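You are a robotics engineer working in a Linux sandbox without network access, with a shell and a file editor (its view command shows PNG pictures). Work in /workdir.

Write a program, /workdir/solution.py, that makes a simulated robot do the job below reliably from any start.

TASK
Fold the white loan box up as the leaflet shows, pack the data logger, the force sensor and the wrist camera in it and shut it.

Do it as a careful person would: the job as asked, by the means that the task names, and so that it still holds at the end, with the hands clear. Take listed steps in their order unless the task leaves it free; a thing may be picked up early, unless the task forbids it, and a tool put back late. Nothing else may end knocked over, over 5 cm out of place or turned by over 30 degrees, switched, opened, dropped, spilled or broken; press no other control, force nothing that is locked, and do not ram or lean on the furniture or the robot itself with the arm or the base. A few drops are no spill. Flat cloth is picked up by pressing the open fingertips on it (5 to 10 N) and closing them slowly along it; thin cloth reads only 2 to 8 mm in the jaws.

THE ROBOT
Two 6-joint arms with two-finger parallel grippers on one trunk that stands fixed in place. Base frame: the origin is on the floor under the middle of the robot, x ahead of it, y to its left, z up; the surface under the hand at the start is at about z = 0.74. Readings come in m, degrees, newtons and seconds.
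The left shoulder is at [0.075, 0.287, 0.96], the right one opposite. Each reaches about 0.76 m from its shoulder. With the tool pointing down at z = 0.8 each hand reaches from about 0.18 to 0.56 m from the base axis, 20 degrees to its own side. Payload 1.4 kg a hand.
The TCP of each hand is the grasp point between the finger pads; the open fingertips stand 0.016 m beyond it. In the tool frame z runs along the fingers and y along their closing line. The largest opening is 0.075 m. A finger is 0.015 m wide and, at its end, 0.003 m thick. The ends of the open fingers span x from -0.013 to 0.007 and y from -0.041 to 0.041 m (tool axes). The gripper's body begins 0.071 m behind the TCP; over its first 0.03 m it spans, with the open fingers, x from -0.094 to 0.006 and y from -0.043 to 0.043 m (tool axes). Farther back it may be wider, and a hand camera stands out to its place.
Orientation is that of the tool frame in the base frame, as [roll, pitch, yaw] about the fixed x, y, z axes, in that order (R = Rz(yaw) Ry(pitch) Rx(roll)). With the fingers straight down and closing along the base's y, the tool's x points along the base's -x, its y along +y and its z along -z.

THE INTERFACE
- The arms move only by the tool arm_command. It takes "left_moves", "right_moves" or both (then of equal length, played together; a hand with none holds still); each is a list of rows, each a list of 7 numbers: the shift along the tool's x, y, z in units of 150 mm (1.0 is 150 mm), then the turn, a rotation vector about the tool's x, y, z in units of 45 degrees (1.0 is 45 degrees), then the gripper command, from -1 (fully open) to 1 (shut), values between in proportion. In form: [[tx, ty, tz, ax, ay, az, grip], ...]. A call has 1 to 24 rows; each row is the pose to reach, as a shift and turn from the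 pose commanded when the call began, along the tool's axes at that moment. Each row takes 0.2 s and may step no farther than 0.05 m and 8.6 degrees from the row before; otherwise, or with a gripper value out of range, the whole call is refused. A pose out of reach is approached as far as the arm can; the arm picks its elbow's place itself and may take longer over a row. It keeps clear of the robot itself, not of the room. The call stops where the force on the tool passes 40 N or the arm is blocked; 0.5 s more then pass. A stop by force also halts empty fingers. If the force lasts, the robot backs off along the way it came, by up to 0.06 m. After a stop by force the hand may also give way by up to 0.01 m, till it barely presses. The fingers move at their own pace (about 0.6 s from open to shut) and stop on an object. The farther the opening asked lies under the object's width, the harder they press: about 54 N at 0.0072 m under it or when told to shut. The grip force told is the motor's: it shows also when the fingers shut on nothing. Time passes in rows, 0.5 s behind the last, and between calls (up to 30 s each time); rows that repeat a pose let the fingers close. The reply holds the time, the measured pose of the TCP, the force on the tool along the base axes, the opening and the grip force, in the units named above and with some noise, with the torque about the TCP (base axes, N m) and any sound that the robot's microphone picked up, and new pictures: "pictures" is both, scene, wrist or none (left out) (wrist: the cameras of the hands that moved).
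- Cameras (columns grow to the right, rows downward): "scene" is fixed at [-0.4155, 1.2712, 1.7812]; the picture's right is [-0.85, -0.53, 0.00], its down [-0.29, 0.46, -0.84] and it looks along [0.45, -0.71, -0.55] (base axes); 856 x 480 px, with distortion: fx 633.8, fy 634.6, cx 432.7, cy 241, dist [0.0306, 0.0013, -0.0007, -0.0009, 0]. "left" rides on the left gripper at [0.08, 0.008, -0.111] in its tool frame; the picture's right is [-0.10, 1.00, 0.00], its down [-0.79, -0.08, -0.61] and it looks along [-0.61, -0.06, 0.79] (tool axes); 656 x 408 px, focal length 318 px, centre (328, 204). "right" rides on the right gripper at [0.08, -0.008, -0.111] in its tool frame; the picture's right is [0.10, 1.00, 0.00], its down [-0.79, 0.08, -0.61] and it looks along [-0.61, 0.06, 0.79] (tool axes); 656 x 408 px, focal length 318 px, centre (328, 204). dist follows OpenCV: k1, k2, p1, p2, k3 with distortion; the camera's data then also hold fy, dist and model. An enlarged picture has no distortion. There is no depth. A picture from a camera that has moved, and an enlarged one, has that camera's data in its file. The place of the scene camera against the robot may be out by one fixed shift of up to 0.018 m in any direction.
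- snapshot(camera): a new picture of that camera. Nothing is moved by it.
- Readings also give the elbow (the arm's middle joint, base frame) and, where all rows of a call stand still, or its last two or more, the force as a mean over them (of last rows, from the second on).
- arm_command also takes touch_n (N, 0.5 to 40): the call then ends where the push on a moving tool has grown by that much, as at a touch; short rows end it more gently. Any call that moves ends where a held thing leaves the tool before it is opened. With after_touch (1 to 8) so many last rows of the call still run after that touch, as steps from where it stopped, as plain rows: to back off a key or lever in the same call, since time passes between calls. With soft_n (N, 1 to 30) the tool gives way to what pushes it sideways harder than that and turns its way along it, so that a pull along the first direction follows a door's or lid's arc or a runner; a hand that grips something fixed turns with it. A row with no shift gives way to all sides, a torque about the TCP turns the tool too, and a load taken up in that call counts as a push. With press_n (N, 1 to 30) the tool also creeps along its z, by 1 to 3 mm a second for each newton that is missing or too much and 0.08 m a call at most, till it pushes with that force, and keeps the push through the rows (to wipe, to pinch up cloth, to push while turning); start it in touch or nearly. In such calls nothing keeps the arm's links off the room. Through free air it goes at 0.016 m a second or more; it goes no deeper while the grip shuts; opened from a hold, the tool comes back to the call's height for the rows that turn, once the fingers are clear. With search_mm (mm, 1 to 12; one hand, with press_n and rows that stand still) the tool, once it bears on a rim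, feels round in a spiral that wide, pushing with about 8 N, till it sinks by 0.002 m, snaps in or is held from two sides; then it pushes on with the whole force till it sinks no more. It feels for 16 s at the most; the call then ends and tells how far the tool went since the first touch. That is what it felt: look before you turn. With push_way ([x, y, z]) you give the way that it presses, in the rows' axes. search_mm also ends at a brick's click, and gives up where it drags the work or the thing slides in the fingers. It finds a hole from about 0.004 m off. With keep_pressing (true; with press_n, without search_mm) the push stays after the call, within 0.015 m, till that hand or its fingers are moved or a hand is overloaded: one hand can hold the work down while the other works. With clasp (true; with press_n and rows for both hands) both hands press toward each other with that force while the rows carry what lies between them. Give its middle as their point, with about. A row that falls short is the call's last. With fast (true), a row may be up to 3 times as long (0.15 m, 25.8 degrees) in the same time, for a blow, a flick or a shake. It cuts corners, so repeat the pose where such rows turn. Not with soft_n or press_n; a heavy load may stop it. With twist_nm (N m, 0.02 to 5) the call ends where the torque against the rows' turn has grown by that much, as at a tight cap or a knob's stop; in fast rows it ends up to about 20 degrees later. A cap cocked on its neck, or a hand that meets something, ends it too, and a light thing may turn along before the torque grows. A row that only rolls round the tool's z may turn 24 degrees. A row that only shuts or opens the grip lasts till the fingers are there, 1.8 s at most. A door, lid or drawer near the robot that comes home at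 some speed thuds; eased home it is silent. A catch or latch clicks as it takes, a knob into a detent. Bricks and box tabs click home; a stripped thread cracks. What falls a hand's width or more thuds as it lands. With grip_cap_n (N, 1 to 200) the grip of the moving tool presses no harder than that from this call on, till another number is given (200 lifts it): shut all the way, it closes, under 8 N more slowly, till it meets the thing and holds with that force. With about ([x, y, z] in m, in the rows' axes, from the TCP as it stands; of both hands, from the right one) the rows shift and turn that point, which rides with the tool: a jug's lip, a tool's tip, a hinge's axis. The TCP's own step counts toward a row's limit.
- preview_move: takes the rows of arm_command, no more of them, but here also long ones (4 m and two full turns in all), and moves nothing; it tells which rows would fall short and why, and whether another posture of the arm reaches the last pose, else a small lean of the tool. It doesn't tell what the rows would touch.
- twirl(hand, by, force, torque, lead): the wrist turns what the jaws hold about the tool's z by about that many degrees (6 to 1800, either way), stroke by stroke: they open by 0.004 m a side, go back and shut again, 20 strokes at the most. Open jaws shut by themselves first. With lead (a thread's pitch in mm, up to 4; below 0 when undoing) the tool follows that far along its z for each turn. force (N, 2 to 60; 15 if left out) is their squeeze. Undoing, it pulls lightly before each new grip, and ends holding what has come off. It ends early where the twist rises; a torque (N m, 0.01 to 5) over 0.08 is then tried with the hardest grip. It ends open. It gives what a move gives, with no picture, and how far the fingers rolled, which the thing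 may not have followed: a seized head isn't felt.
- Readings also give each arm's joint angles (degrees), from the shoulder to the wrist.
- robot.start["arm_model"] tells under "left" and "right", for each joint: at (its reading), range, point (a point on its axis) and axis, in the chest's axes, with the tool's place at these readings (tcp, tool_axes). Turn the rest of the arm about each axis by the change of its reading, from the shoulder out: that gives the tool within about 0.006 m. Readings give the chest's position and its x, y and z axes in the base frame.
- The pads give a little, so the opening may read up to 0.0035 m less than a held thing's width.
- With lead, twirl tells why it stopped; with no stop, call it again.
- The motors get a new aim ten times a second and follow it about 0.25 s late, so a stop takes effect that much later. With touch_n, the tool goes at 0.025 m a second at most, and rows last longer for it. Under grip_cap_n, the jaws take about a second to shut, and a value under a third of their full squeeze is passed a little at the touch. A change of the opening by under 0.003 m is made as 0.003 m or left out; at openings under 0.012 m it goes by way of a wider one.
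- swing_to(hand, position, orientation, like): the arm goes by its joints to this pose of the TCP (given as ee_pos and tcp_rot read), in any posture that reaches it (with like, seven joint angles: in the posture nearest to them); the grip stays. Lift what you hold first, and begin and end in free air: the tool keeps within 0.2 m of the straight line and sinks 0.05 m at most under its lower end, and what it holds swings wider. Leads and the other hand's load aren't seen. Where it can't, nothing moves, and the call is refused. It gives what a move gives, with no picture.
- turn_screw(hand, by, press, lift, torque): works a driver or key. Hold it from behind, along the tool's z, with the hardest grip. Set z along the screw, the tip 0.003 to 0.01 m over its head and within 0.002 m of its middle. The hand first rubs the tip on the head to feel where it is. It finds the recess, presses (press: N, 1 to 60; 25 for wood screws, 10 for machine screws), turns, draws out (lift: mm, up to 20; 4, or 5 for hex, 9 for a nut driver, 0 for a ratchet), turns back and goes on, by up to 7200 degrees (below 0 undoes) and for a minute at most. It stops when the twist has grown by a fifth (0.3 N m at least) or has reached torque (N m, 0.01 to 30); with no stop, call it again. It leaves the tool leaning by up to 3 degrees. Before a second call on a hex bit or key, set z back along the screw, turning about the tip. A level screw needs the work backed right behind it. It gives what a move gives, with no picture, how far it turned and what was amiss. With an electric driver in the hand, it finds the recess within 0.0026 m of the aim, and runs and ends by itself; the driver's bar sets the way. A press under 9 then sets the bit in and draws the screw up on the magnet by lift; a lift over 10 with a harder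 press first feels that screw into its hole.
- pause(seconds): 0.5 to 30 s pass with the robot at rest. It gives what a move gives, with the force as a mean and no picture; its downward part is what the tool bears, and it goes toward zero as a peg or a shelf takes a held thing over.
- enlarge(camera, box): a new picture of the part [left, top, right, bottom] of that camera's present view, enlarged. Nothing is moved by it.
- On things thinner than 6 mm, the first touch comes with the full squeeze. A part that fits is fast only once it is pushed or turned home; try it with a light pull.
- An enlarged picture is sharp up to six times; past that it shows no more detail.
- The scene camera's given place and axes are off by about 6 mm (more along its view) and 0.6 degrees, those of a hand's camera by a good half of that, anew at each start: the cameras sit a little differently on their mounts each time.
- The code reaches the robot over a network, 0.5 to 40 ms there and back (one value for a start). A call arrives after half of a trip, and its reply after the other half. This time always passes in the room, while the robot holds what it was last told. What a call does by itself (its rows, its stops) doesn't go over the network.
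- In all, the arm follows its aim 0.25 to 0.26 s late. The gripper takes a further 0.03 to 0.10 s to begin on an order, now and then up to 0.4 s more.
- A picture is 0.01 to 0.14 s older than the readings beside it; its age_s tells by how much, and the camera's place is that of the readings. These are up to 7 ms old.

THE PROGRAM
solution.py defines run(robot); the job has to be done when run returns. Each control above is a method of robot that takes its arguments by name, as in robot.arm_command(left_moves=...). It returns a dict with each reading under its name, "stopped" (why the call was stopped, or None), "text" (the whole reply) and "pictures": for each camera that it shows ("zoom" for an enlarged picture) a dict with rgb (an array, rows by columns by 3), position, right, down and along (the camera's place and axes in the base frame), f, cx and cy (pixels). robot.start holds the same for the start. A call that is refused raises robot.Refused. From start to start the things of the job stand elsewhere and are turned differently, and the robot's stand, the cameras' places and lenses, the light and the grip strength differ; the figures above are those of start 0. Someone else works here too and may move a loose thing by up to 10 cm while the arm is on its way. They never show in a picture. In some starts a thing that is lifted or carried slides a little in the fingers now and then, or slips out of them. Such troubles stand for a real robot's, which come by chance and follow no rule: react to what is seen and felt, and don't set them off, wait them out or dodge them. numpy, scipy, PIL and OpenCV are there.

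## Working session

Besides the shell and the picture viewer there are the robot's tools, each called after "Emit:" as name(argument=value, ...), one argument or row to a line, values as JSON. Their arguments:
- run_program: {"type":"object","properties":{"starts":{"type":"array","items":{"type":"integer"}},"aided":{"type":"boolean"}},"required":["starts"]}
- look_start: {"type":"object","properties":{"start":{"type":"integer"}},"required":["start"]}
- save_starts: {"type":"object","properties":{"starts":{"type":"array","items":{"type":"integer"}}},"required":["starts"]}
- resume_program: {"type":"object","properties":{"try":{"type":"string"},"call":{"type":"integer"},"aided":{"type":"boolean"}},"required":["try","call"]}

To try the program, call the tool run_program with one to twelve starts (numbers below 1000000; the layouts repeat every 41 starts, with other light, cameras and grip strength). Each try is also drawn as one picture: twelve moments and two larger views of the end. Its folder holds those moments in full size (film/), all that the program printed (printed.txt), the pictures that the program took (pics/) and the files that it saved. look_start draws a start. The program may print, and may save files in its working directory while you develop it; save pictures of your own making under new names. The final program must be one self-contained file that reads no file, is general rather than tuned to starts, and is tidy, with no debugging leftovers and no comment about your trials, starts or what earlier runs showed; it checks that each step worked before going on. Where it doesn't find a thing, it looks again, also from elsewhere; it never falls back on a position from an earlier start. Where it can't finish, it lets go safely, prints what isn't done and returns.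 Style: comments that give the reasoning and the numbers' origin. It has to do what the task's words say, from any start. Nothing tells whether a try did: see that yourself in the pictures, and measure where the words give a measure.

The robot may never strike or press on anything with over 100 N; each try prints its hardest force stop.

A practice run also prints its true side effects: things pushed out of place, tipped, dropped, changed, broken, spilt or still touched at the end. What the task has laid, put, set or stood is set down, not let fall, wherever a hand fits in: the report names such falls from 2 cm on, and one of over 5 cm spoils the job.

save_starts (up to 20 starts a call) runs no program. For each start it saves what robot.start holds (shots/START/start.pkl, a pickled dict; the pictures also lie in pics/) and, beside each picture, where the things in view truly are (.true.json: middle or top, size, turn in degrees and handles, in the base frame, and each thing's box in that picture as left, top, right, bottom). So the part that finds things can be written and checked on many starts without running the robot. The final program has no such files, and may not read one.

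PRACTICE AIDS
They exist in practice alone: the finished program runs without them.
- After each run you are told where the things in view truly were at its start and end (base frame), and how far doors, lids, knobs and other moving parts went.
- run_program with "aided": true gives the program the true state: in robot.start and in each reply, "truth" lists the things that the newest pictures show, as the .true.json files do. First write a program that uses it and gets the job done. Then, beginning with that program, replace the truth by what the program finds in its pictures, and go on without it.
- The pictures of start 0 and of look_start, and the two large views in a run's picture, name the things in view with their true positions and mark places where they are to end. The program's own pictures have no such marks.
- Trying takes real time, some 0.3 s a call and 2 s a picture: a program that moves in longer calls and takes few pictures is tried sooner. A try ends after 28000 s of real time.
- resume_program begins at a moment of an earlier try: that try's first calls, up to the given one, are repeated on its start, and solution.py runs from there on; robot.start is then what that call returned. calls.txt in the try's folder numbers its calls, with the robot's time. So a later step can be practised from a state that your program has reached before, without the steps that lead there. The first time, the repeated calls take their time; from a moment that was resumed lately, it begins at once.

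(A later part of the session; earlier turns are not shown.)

View /tmp/m.png

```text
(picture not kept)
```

```bash
cd /workdir; wc -l src/*.py; cat src/a_head.py src/b_arm.py src/c_rig.py
```

```text
   71 src/a_head.py
  199 src/b_arm.py
  103 src/c_rig.py
   69 src/d_model.py
  162 src/e_view.py
   97 src/f_find.py
  174 src/g_bench.py
  135 src/h_items.py
  450 src/i_fold.py
 1460 total
"""Fold the loan box, pack the three instruments and shut it.

Lengths are in mm, angles in degrees (joints in radians) and forces in N.
"World" is the robot's base frame with z counted from the table top.
"""
from functools import partial

import cv2
import numpy as np
from scipy.spatial.transform import Rotation

TABLE = np.array([0.0, 0.0, 740.0])  # the table top in the base frame, from the task
X, Y, Z = np.eye(3)


class Trouble(Exception):
    """A step did not work as planned."""


def vec(*values):
    return np.array(values, float)


def cs(degrees):
    return np.cos(np.radians(degrees)), np.sin(np.radians(degrees))


def norm(v):
    return float(np.linalg.norm(v))


def wrap(degrees, period=360.0):
    return (degrees + period / 2) % period - period / 2


def expm(rotvec):
    return cv2.Rodrigues(np.array(rotvec, float))[0]


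def logm(R):
    return Rotation.from_matrix(R).as_rotvec()


def turn(axis, degrees):
    return expm(np.radians(degrees) * axis)


def stance(azimuth, lean_x=0.0, lean_y=0.0):
    """Fingers down, camera side toward `azimuth`, the hand's body leaning along x and y."""
    return expm(np.radians([-lean_y, lean_x, 0])) @ turn(Z, azimuth) @ np.diag([1.0, -1, -1])


class Frame:
    """An origin and axes in the world."""

    def __init__(self, origin, R):
        self.origin, self.R, self.yaw = origin, R, np.degrees(np.arctan2(R[1, 0], R[0, 0]))

    def world(self, p):
        return np.asarray(p, float) @ self.R.T + self.origin

    def local(self, p):
        return (np.asarray(p, float) - self.origin) @ self.R


def spot(x, y, yaw=0.0):
    """A frame that lies on the table."""
    return Frame(vec(x, y, 0), turn(Z, yaw))


WORLD = spot(0, 0)


# ---------------------------------------------------------------- arms

# Link sizes and joint ranges as robot.start["arm_model"] gives them.
SHOULDER_OUT, UPPER_ARM, FOREARM, ELBOW_RISE, WRIST_LINK = 20.0, 264.0, 245.0, 60.0, 74.0
TIP = vec(44, 0, 182.2)  # the fingertips from the wrist's centre, in tool axes
TIP_PAST_TCP = 16.0
RANGE = np.radians([[-148, -88, 2, -88, 2, -118], [173, 118, 175, 88, 178, 118]])
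OPEN = 75.0
# The camera's and the open gripper's outer corners, from the tip. The trunk's shelf fills x and z below SHELF.
HAND_CORNERS = np.array([(x, side * y, z) for x, y, z in ((102, 20, -138), (6, 63, -90), (-94, 63, -90))
                         for side in (-1, 1)])
SHELF = 153.0
# The joints are springs: N mm per radian, from how far they yield to a measured force.
STIFFNESS = vec(80, 80, 80, 10, 10, 10) * 1000
# Friction stops a joint short of its aim, by this many degrees plus, at shoulder and elbow,
# a share per mm that the wrist overhangs them. Each start refines it (Arm.learn_friction).
FRICTION = vec(0.31, 0.15, 0.25, 0.7, 0.7, 0.6)
FRICTION_PER_MM = vec(0, 0.0029, 0.0021, 0, 0, 0)


class Arm:
    """Kinematics, calibration and queued rows of one arm.

    Poses are those of the point between the fingertips. The left arm is the right one's mirror image.
    """

    def __init__(self, name, shoulder):
        self.name, self.shoulder = name, shoulder
        self.side = 1 if name == "left" else -1
        self.mirror = np.diag([1.0, -self.side, 1])
        self.frame = WORLD  # the frame in which moves are given
        self.friction_scale = np.ones(6)
        self.gap, self.rows = OPEN, []
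        self.lost = True  # the motors' aim is unknown at first, and after a stop
        self.calibrate(np.zeros(18))

    def calibrate(self, errors):
        """Joint offsets (6), then shift and tilt of the arm's foot (6) and of its camera (6)."""
        self.errors, self.tilt = errors, expm(errors[9:12])

    def chain(self, q):
        """Nominal tip place and tool axes, and a point on and the direction of each joint's axis."""
        swing = expm(q[0] * Z)
        fore = swing @ expm((q[1] + q[2] - np.pi / 2) * Y)
        pitch = fore @ expm(q[3] * Y)
        hand = pitch @ expm((np.pi / 2 - q[4]) * Z)
        R = hand @ expm(q[5] * X) @ [[0, 0, 1], [0, 1, 0], [-1, 0, 0]]
        points = np.cumsum([0 * X, SHOULDER_OUT * swing[:, 0],
                            UPPER_ARM * swing @ [np.sin(q[1]), 0, np.cos(q[1])],
                            fore @ [FOREARM, 0, ELBOW_RISE], WRIST_LINK * pitch[:, 0], 0 * X], 0)
        axes = np.array([Z, swing[:, 1], swing[:, 1], swing[:, 1], -pitch[:, 2], hand[:, 0]])
        points, R = points @ self.mirror + self.shoulder, self.mirror @ R @ self.mirror
        return points[5] + R @ TIP, R, points, -self.side * axes @ self.mirror

    def solve(self, p, R):
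        """Nominal joint angles for a tip pose, and by how many mm the arm could stretch further."""
        wrist = self.mirror @ (p - R @ TIP - self.shoulder)
        q0 = np.arctan2(wrist[1], wrist[0])
        tool = expm(-q0 * Z) @ self.mirror @ R @ self.mirror
        q4, pitch = np.arccos(np.clip(tool[1, 2], -1, 1)), np.arctan2(-tool[2, 2], tool[0, 2])
        out = np.hypot(*wrist[:2]) - SHOULDER_OUT - WRIST_LINK * np.cos(pitch)
        up = wrist[2] + WRIST_LINK * np.sin(pitch)
        span, fore = np.hypot(out, up), np.hypot(FOREARM, ELBOW_RISE)
        q1 = np.arctan2(out, up) - np.arccos(
            np.clip((UPPER_ARM ** 2 + span ** 2 - fore ** 2) / (2 * UPPER_ARM * span), -1, 1))
        slope = np.arctan2(UPPER_ARM * np.cos(q1) - up, out - UPPER_ARM * np.sin(q1))
        slope += np.arctan2(ELBOW_RISE, FOREARM)
        x = expm((q4 - np.pi / 2) * Z) @ expm(-pitch * Y) @ tool[:, 0]
        q = vec(q0, q1, slope - q1 + np.pi / 2, pitch - slope, q4, np.arctan2(x[1], -x[2]))
        return q, UPPER_ARM + fore - span

    def pose(self, q):
        """Where the tip truly is when the joints read q."""
        p, R = self.chain(q + self.errors[:6])[:2]
        return self.shoulder + self.tilt @ (p - self.shoulder) + self.errors[6:9], self.tilt @ R

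    def joints(self, p, R):
        """The readings that truly put the tip at a world pose, and the room left, in degrees or mm."""
        p = self.shoulder + self.tilt.T @ (p - self.errors[6:9] - self.shoulder)
        q, stretch = self.solve(p, self.tilt.T @ R)
        q = q - self.errors[:6]
        return q, min(stretch, np.degrees(np.minimum(q - RANGE[0], RANGE[1] - q)).min())

    def read(self, reply):
        """Take the joint angles from the pose readings, which are finer than those of the joints."""
        R = Rotation.from_euler("xyz", reply[self.name + "_tcp_rot"], degrees=True).as_matrix()
        p = 1000 * np.array(reply[self.name + "_ee_pos"]) - TABLE + TIP_PAST_TCP * R[:, 2]
        self.measured = self.solve(p, R)[0]
        self.opening = 1000 * reply[self.name + "_opening"]
        self.force = np.array(reply[self.name + "_contact_force"])

    def tip(self):
        """The measured tip, in the arm's present frame."""
        return self.frame.local(self.pose(self.measured)[0])

    def goal(self):
        """The pose that the queued rows lead to, in the arm's present frame."""
        p, R = self.pose(self.q)
        return self.frame.local(p), self.frame.R.T @ R

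    def reaches(self, p, R, inward=60):
        """Whether a pose leaves the joints room, and keeps the arm off the trunk and the hand off its shelf."""
        hand = Frame(self.frame.world(p), self.frame.R @ R)
        q, room = self.joints(hand.origin, hand.R)
        x, _, z = hand.world(HAND_CORNERS).T
        return room > 5 and q[0] < np.radians(inward) and np.all(np.maximum(x, z) > SHELF + 15)

    def leaning(self, p, R):
        """R, leant toward the shoulder as far as it takes to reach p."""
        axis = np.cross(Z, self.frame.local(self.shoulder) - p)
        stances = [turn(axis / norm(axis), lean) @ R for lean in range(0, 61, 3)]
        return next((leant for leant in stances if self.reaches(p, leant, 70)), R)

    def restart(self, aim):
        """Drop what is queued and plan on from the motors' present aim."""
        self.q = self.aim = self.sent = aim
        self.slack, self.push, self.rows = np.zeros(6), np.zeros(3), []

    def accept(self):
        """Plan on from where the tip has got to, such as a surface that it has met."""
        self.q, self.slack = self.measured, np.zeros(6)

    def friction(self, q):
        points = self.chain(q)[2]
        overhang = np.linalg.norm((points[5] - points)[:, :2], axis=1)
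        return np.radians(FRICTION + FRICTION_PER_MM * overhang) * self.friction_scale

    def learn_friction(self):
        """After a free move, joints that were dragged to the end show how far they trail."""
        expected = self.friction(self.q)
        ratio = (self.sent - self.measured) * np.sign(self.slack) / expected
        dragged = np.abs(self.slack) > 0.99 * expected
        self.friction_scale[dragged] *= np.clip(ratio[dragged], 0.5, 2) ** 0.25

    def queue(self, q, gap, push):
        """Aim past q by what friction holds back and by what makes the tip push as asked."""
        _, _, points, axes = chain = self.chain(q)
        limit = self.friction(q)
        # The lead swings over eight times as fast as the joint turns back, so it stalls little.
        self.slack = np.clip(self.slack + 8 * (q - self.q), -limit, limit)
        aim = q + self.slack + np.cross(axes, chain[0] - points) @ push / STIFFNESS
        (p0, R0), (p1, R1) = self.chain(self.aim)[:2], self.chain(aim)[:2]
        count = int(max(norm(p1 - p0) / 45, np.degrees(norm(logm(R1 @ R0.T))) / 8.2)) + 1  # a row's limits
        self.rows += [(self.aim + (aim - self.aim) * (i + 1) / count, gap, q) for i in range(count)]
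        self.q, self.aim, self.gap, self.push = q, aim, gap, push

    def to(self, p=None, R=None, gap=None, push=None, step=12.0, swing=False):
        """Queue a move of `step` mm a row: straight, or joint by joint. What is left out stays."""
        (p0, R0), q0, gap0, push0 = self.pose(self.q), self.q, self.gap, self.push
        p = p0 if p is None else self.frame.world(p)
        R = R0 if R is None else self.frame.R @ R
        gap = gap0 if gap is None else gap
        push = push0 if push is None else self.frame.R @ push
        spin = logm(R @ R0.T)
        count = int(max(norm(p - p0) / step, np.degrees(norm(spin)) / 7, norm(push - push0) / 4)) + 1
        for t in np.arange(1, count + 1) / count:
            q, room = self.joints(p, R) if swing else self.joints(p0 + (p - p0) * t, expm(spin * t) @ R0)
            if room < 0:
                raise Trouble(f"the {self.name} hand cannot reach {p.round()}")
            if swing:  # the tip would dip on the way when the hand swings through upright
                between, axes = self.pose(q0 + (q - q0) * t)
                q = self.joints(between + max(p0[2] + (p[2] - p0[2]) * t - between[2], 0) * Z, axes)[0]
            self.queue(q, gap0 + (gap - gap0) * t, push0 + (push - push0) * t)

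    def rise(self, height):
        """Queue: stop pushing, then go straight up to at least this height."""
        self.to(push=0 * Z)
        self.to(np.maximum(self.goal()[0], (-np.inf, -np.inf, height)), step=20)

    def hover(self, p, R, gap, height):
        """Queue a way over everything lower than `height`, to above p."""
        self.rise(height)
        self.to((p[0], p[1], height), R, gap, step=35, swing=True)

    def roll(self, hinge, axis, angle, push=None):
        """Queue a turn of the whole hand about an axis through `hinge`; returns how far the joints let it go."""
        (p, R), done = self.goal(), 0.0
        for part in np.linspace(0, angle, int(abs(angle) / 4) + 2)[1:]:
            place, axes = hinge + turn(axis, part) @ (p - hinge), turn(axis, part) @ R
            if self.joints(self.frame.world(place), self.frame.R @ axes)[1] < 1.2:
                break
            self.to(place, axes, push=push, step=20)
            done = part
        return done

    def take_rows(self, count):
        """The next rows as arm_command wants them; an arm that has run out holds still."""
        rows = self.rows[:count]
        rows, self.rows = rows + rows[-1:] * (count - len(rows)), self.rows[count:]
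        p0, R0 = self.chain(self.sent)[:2]
        moves = []
        for self.sent, gap, _ in rows:
            p, R = self.chain(self.sent)[:2]
            shift = R0.T @ (p - p0 - TIP_PAST_TCP * (R[:, 2] - R0[:, 2]))
            moves.append(np.r_[shift / 150, np.degrees(logm(R0.T @ R)) / 45,
                               np.clip(1 - 2 * gap / OPEN, -1, 1)].tolist())
        return moves


class Rig:
    """Both arms, and the calls that move them."""

    def __init__(self, robot):
        self.robot, self.clicks = robot, 0
        self.left, self.right = self.arms = [Arm(name, self.shoulder(name)) for name in ("left", "right")]
        self.note(robot.start)

    def shoulder(self, name):
        points = self.robot.start["arm_model"][name]["point"]
        return 1000 * (vec(*points[0][:2], points[1][2]) + self.robot.start["chest position"]) - TABLE

    def note(self, reply):
        for arm in self.arms:
            arm.read(reply)
        self.reply = reply
        self.clicks += str(reply.get("heard")).count("click")

    def other(self, arm):
        return self.right if arm is self.left else self.left

    def regain(self, arm):
        """Make the motors' aim known, by naming one a little above the present pose."""
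        position = np.array(self.reply[arm.name + "_ee_pos"]) + 0.008 * Z
        orientation = list(self.reply[arm.name + "_tcp_rot"])
        p, R = arm.chain(arm.measured)[:2]
        try:
            self.note(self.robot.swing_to(hand=arm.name, position=position.tolist(), orientation=orientation))
            arm.lost = bool(self.reply["stopped"])
        except self.robot.Refused:
            arm.lost = True
        arm.restart(arm.measured if arm.lost else arm.solve(p + 8 * Z, R)[0])

    def play(self, **options):
        """Run what both arms have queued, side by side."""
        while any(arm.rows for arm in self.arms):
            moving = [arm for arm in self.arms if arm.rows]
            count = min(24, max(len(arm.rows) for arm in moving))
            moves = {arm.name + "_moves": arm.take_rows(count) for arm in moving}
            try:
                self.note(self.robot.arm_command(**moves, **options))
                amiss = self.reply["stopped"] or "out of reach" in self.reply["text"] and "a move fell short"
            except self.robot.Refused as refusal:
                amiss = f"a move was refused ({refusal})"
            if amiss:
                for arm in moving:
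                    arm.lost = True
                raise Trouble(amiss)

    def wait(self, seconds):
        self.play()
        self.note(self.robot.pause(seconds=seconds))

    def press(self, arm, p, R, force):
        """Queue holding something down with the shut fingertips; they land at 20 mm a second."""
        p = vec(*p)
        R = arm.leaning(p + 50 * Z, R)
        arm.hover(p, R, 0, max(p[2] + 30, 65))
        arm.to(p + 12 * Z, step=20)
        arm.to(p - Z, step=4)
        arm.to(push=-force * Z)

    def grip(self, arm, what, p=None, width=(0.8, 4.5), **options):
        """Shut the jaws, on the way to p, and check what they hold. One layer of card reads 2 mm."""
        self.play()
        arm.to(p, gap=0)
        self.play(**options)
        opening = np.inf
        while arm.opening < opening - 0.5:  # the gripper can start late
            opening = arm.opening
            self.wait(0.5)
        arm.accept()
        if not width[0] < arm.opening < width[1]:
            raise Trouble(f"the {what} is not in the jaws, which read {arm.opening:.1f} mm")

    def release(self, arm, gap, height):
        """Stop pushing first: a loaded tip that is let go snaps onto the table. The way up is left queued."""
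        if norm(arm.push):
            arm.to(push=0 * Z)
        self.play()
        arm.to(gap=gap)
        self.play(grip_cap_n=200)
        arm.rise(height)

    def brace(self, arm):
        """Queue the holding hand to push against what `arm` does to the work; the table's friction helps."""
        holder = self.other(arm)
        holder.to(push=holder.frame.R.T @ vec(*-0.7 * arm.push[:2], holder.push[2]))

    def insist(self, arm, way, limit):
        """Push harder along `way`, up to `limit`, till the tip lags its plan by under 4 mm."""
        for _ in range(3):
            self.play()
            lag, push = (arm.goal()[0] - arm.tip()) @ way, arm.frame.R.T @ arm.push
            if lag < 4 or push @ way > limit - 0.1:
                break
            p, _, points, axes = arm.chain(arm.q)
            give = np.sum((np.cross(axes, p - points) @ arm.frame.R @ way) ** 2 / STIFFNESS)
            arm.to(push=push + way * min(lag / give, limit - push @ way))
            self.brace(arm)
        self.play()
```

```bash
cd /workdir; cat src/d_model.py src/e_view.py src/f_find.py
```

```text
# ---------------------------------------------------------------- the box

def mirrored(half):
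    return half + [(-u, v) for u, v in half[::-1]]


# The flat blank, measured in pictures: u across it, away from the robot, v toward the lid, from the
# middle of the base. Each panel has its parent, the foot of its crease and its outline.
CARD, SIDE, END, WALL, LID, WING = 3.0, 86.5, 81.5, 49.2, 153.3, 82.0
PANELS = {
    "base": (None, None, mirrored([(SIDE, -END), (SIDE, END)])),
    "front": ("base", (0, -END), mirrored([(88, -130.7), (88, -END)])),
    "top": ("front", (0, -130.7), mirrored([(84, -137.4), (84, -130.7)])),
    "inner": ("top", (0, -137.4), mirrored([(30.3, -182.6), (31.8, -185.6), (63.7, -185.6), (65, -182.6),
                                            (81, -182.6), (84, -137.4)])),
    "back": ("base", (0, END), mirrored([(87, END), (87, 130.7)])),
    "lid": ("back", (0, 130.7), mirrored([(83.2, 130.7), (83.2, 284)])),
    "flap": ("lid", (0, 284), mirrored([(77.8, 284), (65.8, 324.3)])),
    "far side": ("base", (SIDE, 0), [(SIDE, -78.3), (135.7, -78.3), (135.7, 78.3), (SIDE, 78.3)]),
    "far front ear": ("far side", (0, -78.3),
                      [(89.8, -136.8), (124, -136.8), (133.8, -117.2), (133.8, -78.3), (89.8, -78.3)]),
    "far back ear": ("far side", (0, 78.3),
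                     [(89.8, 78.3), (133.8, 78.3), (133.8, 114.8), (124.3, 134.2), (89.8, 134.2)]),
    "far wing": ("lid", (WING, 0), [(WING, 135.8), (96.5, 142.8), (106.3, 152.2), (115.3, 165.5),
                                    (123.7, 182), (123.7, 261.4), (WING, 276.8)]),
}
PANELS.update({name.replace("far", "near"):
               (parent.replace("far", "near"), (-foot[0], foot[1]), [(-u, v) for u, v in outline[::-1]])
               for name, (parent, foot, outline) in PANELS.items() if "far" in name})


def rim(outline, step=6.0):
    """Points along an outline that runs anticlockwise, and the outward direction at each."""
    points, normals = [], []
    for a, b in zip(np.array(outline), np.roll(outline, -1, 0)):
        count = int(norm(b - a) / step)
        points += [(*(a + (b - a) * (i + 0.5) / count), CARD / 2) for i in range(count)]
        normals += [np.cross((*(b - a), 0), Z) / norm(b - a)] * count
    return np.array(points), np.array(normals)


RIMS = {name: rim(outline) for name, (_, _, outline) in PANELS.items()}


def panel_frames(frame, folds):
    """Where each panel lies when the creases stand at the angles in `folds` (0 if left out)."""
    frames = {"base": frame}
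    for name, (parent, foot, _) in list(PANELS.items())[1:]:
        hinge, R = vec(*foot, CARD / 2), turn(np.cross((*foot, 0), Z) / norm(foot), folds.get(name, 0.0))
        frames[name] = Frame(frames[parent].world(hinge - R @ hinge), frames[parent].R @ R)
    return frames


def edge_points(frames, eye):
    """The rims of those faces of the card that are turned toward `eye`."""
    return np.vstack([frame.world(RIMS[name][0] + np.sign(frame.local(eye)[2]) * CARD / 2 * Z)
                      for name, frame in frames.items()])


def on_blank(points, margin=0.0):
    """Which points, in the blank's frame, lie on the flat blank or within `margin` of it."""
    outlines = [np.float32(outline) for _, _, outline in PANELS.values()]
    return np.array([any(cv2.pointPolygonTest(outline, (u, v), True) > -margin for outline in outlines)
                     for u, v, _ in points])


FREE_RIM = ~on_blank(np.vstack([points + 6 * normals for points, normals in RIMS.values()]), 2)


# ---------------------------------------------------------------- seeing

def ramp(values, low, high):
    return np.clip((values - low) / (high - low), 0, 1)


def sample(image, pixels):
    """The image at (..., 2) pixel places; 0 outside it."""
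    flat = np.float32(pixels).reshape(-1, pixels.shape[-2], 2)
    return cv2.remap(image, flat, None, cv2.INTER_LINEAR).reshape(pixels.shape[:-1])


def adjust(misses, x, spread, tolerance, rounds=3):
    """Gauss-Newton steps that shrug off misses well over `tolerance`, with x expected within `spread`."""
    for _ in range(rounds):
        miss = misses(x)
        slope = np.column_stack([(misses(x + d) - miss) / d.sum() for d in np.diag(spread / 1000)])
        weighted = slope.T / (1 + (miss / tolerance) ** 2)
        information = weighted @ slope + np.diag(spread ** -2)
        x = x - np.linalg.solve(information, weighted @ miss + x / spread ** 2)
    return x, information


def block(length, width, height):
    return np.array([(x * length / 2, y * width / 2, z) for x in (-1, 1) for y in (-1, 1) for z in (0, height)])


# Corners of a finger, from its tip in tool axes, with 3 mm to spare.
FINGER = np.array([(8, -3, 2), (8, 6, 2), (8, -3, -74), (8, 29, -74), (-6, -3, 2), (-94, -3, -62), (-94, 29, -62)])


class View:
    """A hand camera's picture, sorted into green table and white card."""

    def __init__(self, arm, picture):
        self.arm, self.q = arm, arm.measured
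        p, R = arm.chain(self.q)[:2]
        axes = np.column_stack([picture[key] for key in ("right", "down", "along")])
        self.mount = Frame((1000 * vec(*picture["position"]) - TABLE - p) @ R, R.T @ expm(logm(axes)))
        self.focal, self.centre = picture["f"], vec(picture["cx"], picture["cy"]) - 0.5
        rgb = cv2.GaussianBlur(np.float32(picture["rgb"]), (0, 0), 0.8)
        # The gripper's grey body always fills the foot of the picture, and so gives the colour cast.
        # Light tones show 85 % of that cast, and what is burnt out has to stay white.
        rows, columns = rgb.shape[:2]
        grey = rgb[int(0.91 * rows):, int(0.35 * columns):int(0.65 * columns)].mean((0, 1))
        gain = (grey.mean() / grey) ** 0.85
        self.rgb = np.minimum(rgb * gain, 255 * gain.min())
        self.clear, hand = np.ones((rows, columns), np.float32), Frame(*arm.pose(self.q))
        finger = FINGER + arm.opening / 2 * Y
        for part in (finger, finger * (1, -1, 1), block(106, 134, 42) - (44, 0, 104)):
            cv2.fillConvexPoly(self.clear, cv2.convexHull(np.int32(self.project(hand.world(part)))), 0)
        red, green, _ = cv2.split(cv2.GaussianBlur(self.rgb, (0, 0), 1.0))
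        # The table is 13 to 30 % greener than red, in glare 5 %; card in deep shade still reads 70.
        self.table = ramp(green - red, 1.5 + 0.02 * green, 3 + 0.06 * green) * self.clear
        self.card = ramp(red, 55, 90) * (self.clear - self.table)
        self.paleness = 2.5 * self.rgb[..., 0] - 1.5 * self.rgb[..., 1]

    def camera(self):
        (p, R), errors = self.arm.pose(self.q), self.arm.errors
        return Frame(p + R @ (self.mount.origin + errors[12:15]), R @ expm(errors[15:]) @ self.mount.R)

    def project(self, points):
        seen = self.camera().local(points)
        return self.focal * seen[..., :2] / np.maximum(seen[..., 2:], 1.0) + self.centre

    def ground(self, pixels, height=0.0):
        """Where the rays through these pixels meet a level plane."""
        camera, slopes = self.camera(), (np.asarray(pixels) - self.centre) / self.focal
        rays = slopes @ camera.R[:, :2].T + camera.R[:, 2]
        return camera.origin + rays * (height - camera.origin[2]) / np.minimum(rays[..., 2:], -1e-3)

    def silhouette(self, frames):
        """Which edge points stand against the background here, and their outward way in the picture."""
        points = edge_points(frames, self.camera().origin)
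        outward = np.vstack([RIMS[name][1] @ frame.R.T for name, frame in frames.items()])
        along = np.vstack([np.cross(RIMS[name][1], Z) @ frame.R.T for name, frame in frames.items()])
        pixels = self.project(points)
        normals = (self.project(points + along) - pixels)[:, ::-1] * [1, -1]
        normals /= np.linalg.norm(normals, axis=1, keepdims=True) + 1e-9
        normals *= np.sign(np.sum(normals * (self.project(points + outward) - pixels), 1, keepdims=True))
        background = np.ones_like(self.card)
        for name, frame in frames.items():
            for face in (0, CARD):
                corners = self.project(frame.world([(u, v, face) for u, v in PANELS[name][2]]))
                cv2.fillPoly(background, [np.int32(corners.clip(-20000, 20000).round())], 0)
        keep = sample(background, pixels + 3 * normals) * sample(background, pixels + 8 * normals) > 0.9
        return np.flatnonzero(keep), normals[keep]

    def find_edges(self, pixels, normals, reach):
        """Along each normal, the sharpest step from card to table; also whether there is one."""
        steps = np.arange(-reach, reach + 0.1, 0.25)
        line, normals = pixels[:, None] + steps[:, None] * normals[:, None], normals[:, None]
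        # The card's cut edge is dark and shows up to 8 pixels wide, so the green may begin late.
        beyond = np.maximum(sample(self.table, line + 4 * normals), sample(self.table, line + 9 * normals))
        drop = sample(self.paleness, line - normals) - sample(self.paleness, line + normals)
        drop *= beyond * sample(self.card, line - 3 * normals) > 0.3
        return line[np.arange(len(line)), drop.argmax(1)], drop.max(1) > 20


def search(views, frame, folds, span, swing):
    """The best of a grid of places on the table round `frame`, within span mm and swing degrees."""
    frames, best = panel_frames(frame, folds), (-np.inf, frame)
    pitch, step = np.clip(span / 10, 4, 12), np.clip(swing / 4, 2, 6)
    offsets = np.arange(-(span // pitch), span // pitch + 1) * pitch
    shifts = np.array([(x, y, 0) for x in offsets for y in offsets])
    rims = []
    for view in views:
        outward = np.vstack([RIMS[name][1] @ panel.R.T for name, panel in frames.items()])
        points = edge_points(frames, view.camera().origin)
        keep = view.silhouette(frames)[0] if folds else np.flatnonzero(FREE_RIM)
        rims.append((view, frame.local(points[keep[::2]]), outward[keep[::2]] @ frame.R * (pitch / 2 + 3)))
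    for angle in np.arange(-(swing // step), swing // step + 1) * step:
        trial, score = Frame(frame.origin, turn(Z, angle) @ frame.R), np.zeros(len(shifts))
        for view, points, margin in rims:
            if len(points):
                inside, outside = (view.project(trial.world(points + way * margin) + shifts[:, None])
                                   for way in (-1, 1))
                score += np.sum(sample(view.card, inside) * sample(view.table, outside)
                                - sample(view.table, inside), 1)
        score -= 0.002 * np.linalg.norm(shifts, axis=1) + 0.01 * abs(angle)  # of equals, the nearest
        if score.max() > best[0]:
            best = score.max(), Frame(trial.origin + shifts[score.argmax()], trial.R)
    return best


class Fit:
    """The box's pose, and the angles of the creases in `loose`, that lay its outline on the pictures."""

    def __init__(self, views, frame, folds, lift=1.0, tilt=0.4, loose=(), reaches=(9, 6, 4, 3)):
        self.start, self.given, self.loose = frame, folds, loose
        spread = vec(20, 20, lift, tilt, tilt, 8, *[15] * len(loose))
        x = np.zeros(len(spread))
        for reach in reaches:
            self.match(views, x, reach)
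            # Neighbouring points err together, so each counts as if it were good to 3 pixels only.
            x, self.information = adjust(lambda x: self.misses(x) / 3, x, spread, reach / 12)
        self.frame, self.folds = self.state(x)
        self.hits = int(np.sum(np.abs(self.misses(x)) < 1.5))
        # Points that find no edge may be hidden, but green inside the outline speaks against the fit.
        self.agreement = self.hits / (self.hits + self.against + 1)

    def state(self, x):
        folds = {**self.given, **{name: self.given.get(name, 0) + d for name, d in zip(self.loose, x[6:])}}
        return Frame(self.start.origin + x[:3], expm(np.radians(x[3:6])) @ self.start.R), folds

    def match(self, views, x, reach):
        frames, self.matches, self.against = panel_frames(*self.state(x)), [], 0
        for view in views:
            keep, normals = view.silhouette(frames)
            if len(keep):
                pixels = view.project(edge_points(frames, view.camera().origin)[keep])
                edges, found = view.find_edges(pixels, normals, reach)
                self.matches.append((view, keep[found], normals[found], edges[found]))
                self.against += np.sum(sample(view.table, pixels - 4 * normals)[~found] > 0.5)

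    def misses(self, x):
        frames = panel_frames(*self.state(x))
        return np.concatenate([[]] + [
            np.sum((view.project(edge_points(frames, view.camera().origin)[keep]) - edges) * normals, 1)
            for view, keep, normals, edges in self.matches])


class Sighting:
    """The flat blank as one camera saw it: the target that the arms are calibrated on."""

    def __init__(self, view, guess):
        fit, camera = Fit([view], guess, {}, 25, 5, reaches=(14, 9, 5, 3)), view.camera()
        self.view, self.good = view, fit.hits > 45 and fit.agreement > 0.9
        self.seen = Frame(camera.local(fit.frame.origin), camera.R.T @ fit.frame.R)
        # Play in the gears moves the camera by 0.6 mm and 0.15 degrees, however sharp the picture is.
        lever = np.eye(6)
        lever[:3, 3:] = np.radians(np.cross(np.eye(3), fit.frame.origin - camera.origin).T)
        doubt = np.linalg.inv(fit.information) / 9 + lever @ np.diag(np.repeat([0.6, 0.15], 3) ** 2) @ lever.T
        self.weight = np.linalg.cholesky(np.linalg.inv(doubt)).T

    def frame(self):
        camera = self.view.camera()
        return Frame(camera.world(self.seen.origin), camera.R @ self.seen.R)

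    def miss(self, blank):
        frame = self.frame()
        return self.weight @ np.r_[frame.origin - blank.origin, np.degrees(logm(frame.R @ blank.R.T))]


# How far the entries of Arm.errors may be out. The wrist's joints carry most of the task's 2 to 6 degrees.
ERROR_SPREAD = np.r_[np.radians([1, 1, 1, 2.5, 2.5, 2.5]), [8] * 3, np.radians([0.6] * 3),
                     [3.5] * 3, np.radians([0.4] * 3)]


def calibrate(arms, surveys):
    """Make all sightings of each survey agree on one place; returns the blank's place in the last."""
    def misses(x):
        for arm, errors in zip(arms, x[:36].reshape(2, 18)):
            arm.calibrate(errors)
        blanks = [spot(*place) for place in places + x[36:].reshape(-1, 3)]
        return np.concatenate([seen.miss(blank) for survey, blank in zip(surveys, blanks) for seen in survey])

    places = np.array([(*survey[0].frame().origin[:2], survey[0].frame().yaw) for survey in surveys])
    x = np.r_[arms[0].errors, arms[1].errors, np.zeros(places.size)]
    for tolerance in (30, 3):
        x = adjust(misses, x, np.r_[ERROR_SPREAD, ERROR_SPREAD, [100] * places.size], tolerance)[0]
    misses(x)
    return spot(*(places[-1] + x[-3:]))


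# The three instruments less their rounded 4 mm, and after how many degrees each looks the same again.
ROUNDING = 4.0
ITEMS = {
    "data logger": (block(64, 36, 12), 180),
    "wrist camera": (block(34, 34, 13), 90),
    "force sensor": (np.array([(*22 * vec(*cs(a)), z) for a in range(0, 360, 15) for z in (0, 4)]), 15),
}
COMPASS = np.array(cs(np.arange(0, 360, 15)))


def outlines(mask):
    return cv2.findContours(mask, cv2.RETR_EXTERNAL, cv2.CHAIN_APPROX_SIMPLE)[0]


def blobs(view, name):
    """The logger is blue and the sensor's rim red. The camera is dark, but unlike a shadow not green."""
    red, green, blue = cv2.split(view.rgb)
    coloured = {"data logger": blue > 1.12 * green + 10, "force sensor": red > 1.15 * green + 10}
    if name in coloured:
        return outlines(np.uint8(coloured[name] * view.clear))
    table, found = np.average(view.rgb.reshape(-1, 3), 0, view.table.ravel() + 1e-6), []
    vivid = cv2.dilate(np.uint8(np.maximum(red, blue) > 1.5 * green + 20), np.ones((5, 5)))
    grey = np.uint8((green - red < 0.45 * (table[1] - table[0])) * view.clear) * (1 - vivid)
    for shade in (1.15, 0.65):  # glare can make it as light as the table, but so is shaded card around it
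        mask = grey * (green < shade * table[1])
        cv2.drawContours(mask, outlines(mask), -1, 1, -1)  # fills in its white label
        found += outlines(cv2.morphologyEx(mask, cv2.MORPH_OPEN, np.ones((3, 3))))
    return found


def find_item(view, name):
    """The best match for an instrument in a view: by how many mm its outline is off, and its place."""
    corners, period = ITEMS[name]
    whole = cv2.erode(view.clear, np.ones((5, 5)), borderValue=0)
    best = np.inf, None
    for contour in blobs(view, name):
        hull = cv2.convexHull(contour)[:, 0]
        middle = view.ground((hull.max(0) + hull.min(0)) / 2, 10)
        scale = view.camera().local(middle)[2] / view.focal
        if not 900 < cv2.contourArea(hull) * scale ** 2 < 9000 or scale > 2.5:
            continue

        def misses(x):
            outline = view.project(spot(*(middle[:2] + x[:2]), x[2]).world(corners + ROUNDING * Z))
            return ((outline @ COMPASS).max(0) - (hull @ COMPASS).max(0)) * scale + ROUNDING

        x = min((vec(0, 0, yaw) for yaw in range(0, period, 15)), key=lambda x: norm(misses(x)))
        x = adjust(misses, x, vec(50, 50, 500), 3)[0]
        error = np.hypot(misses(x).std(), misses(x).mean() / 2) + 1 - sample(whole, hull).min()
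        if error < best[0]:
            best = error, spot(*(middle[:2] + x[:2]), x[2])
    return best
```

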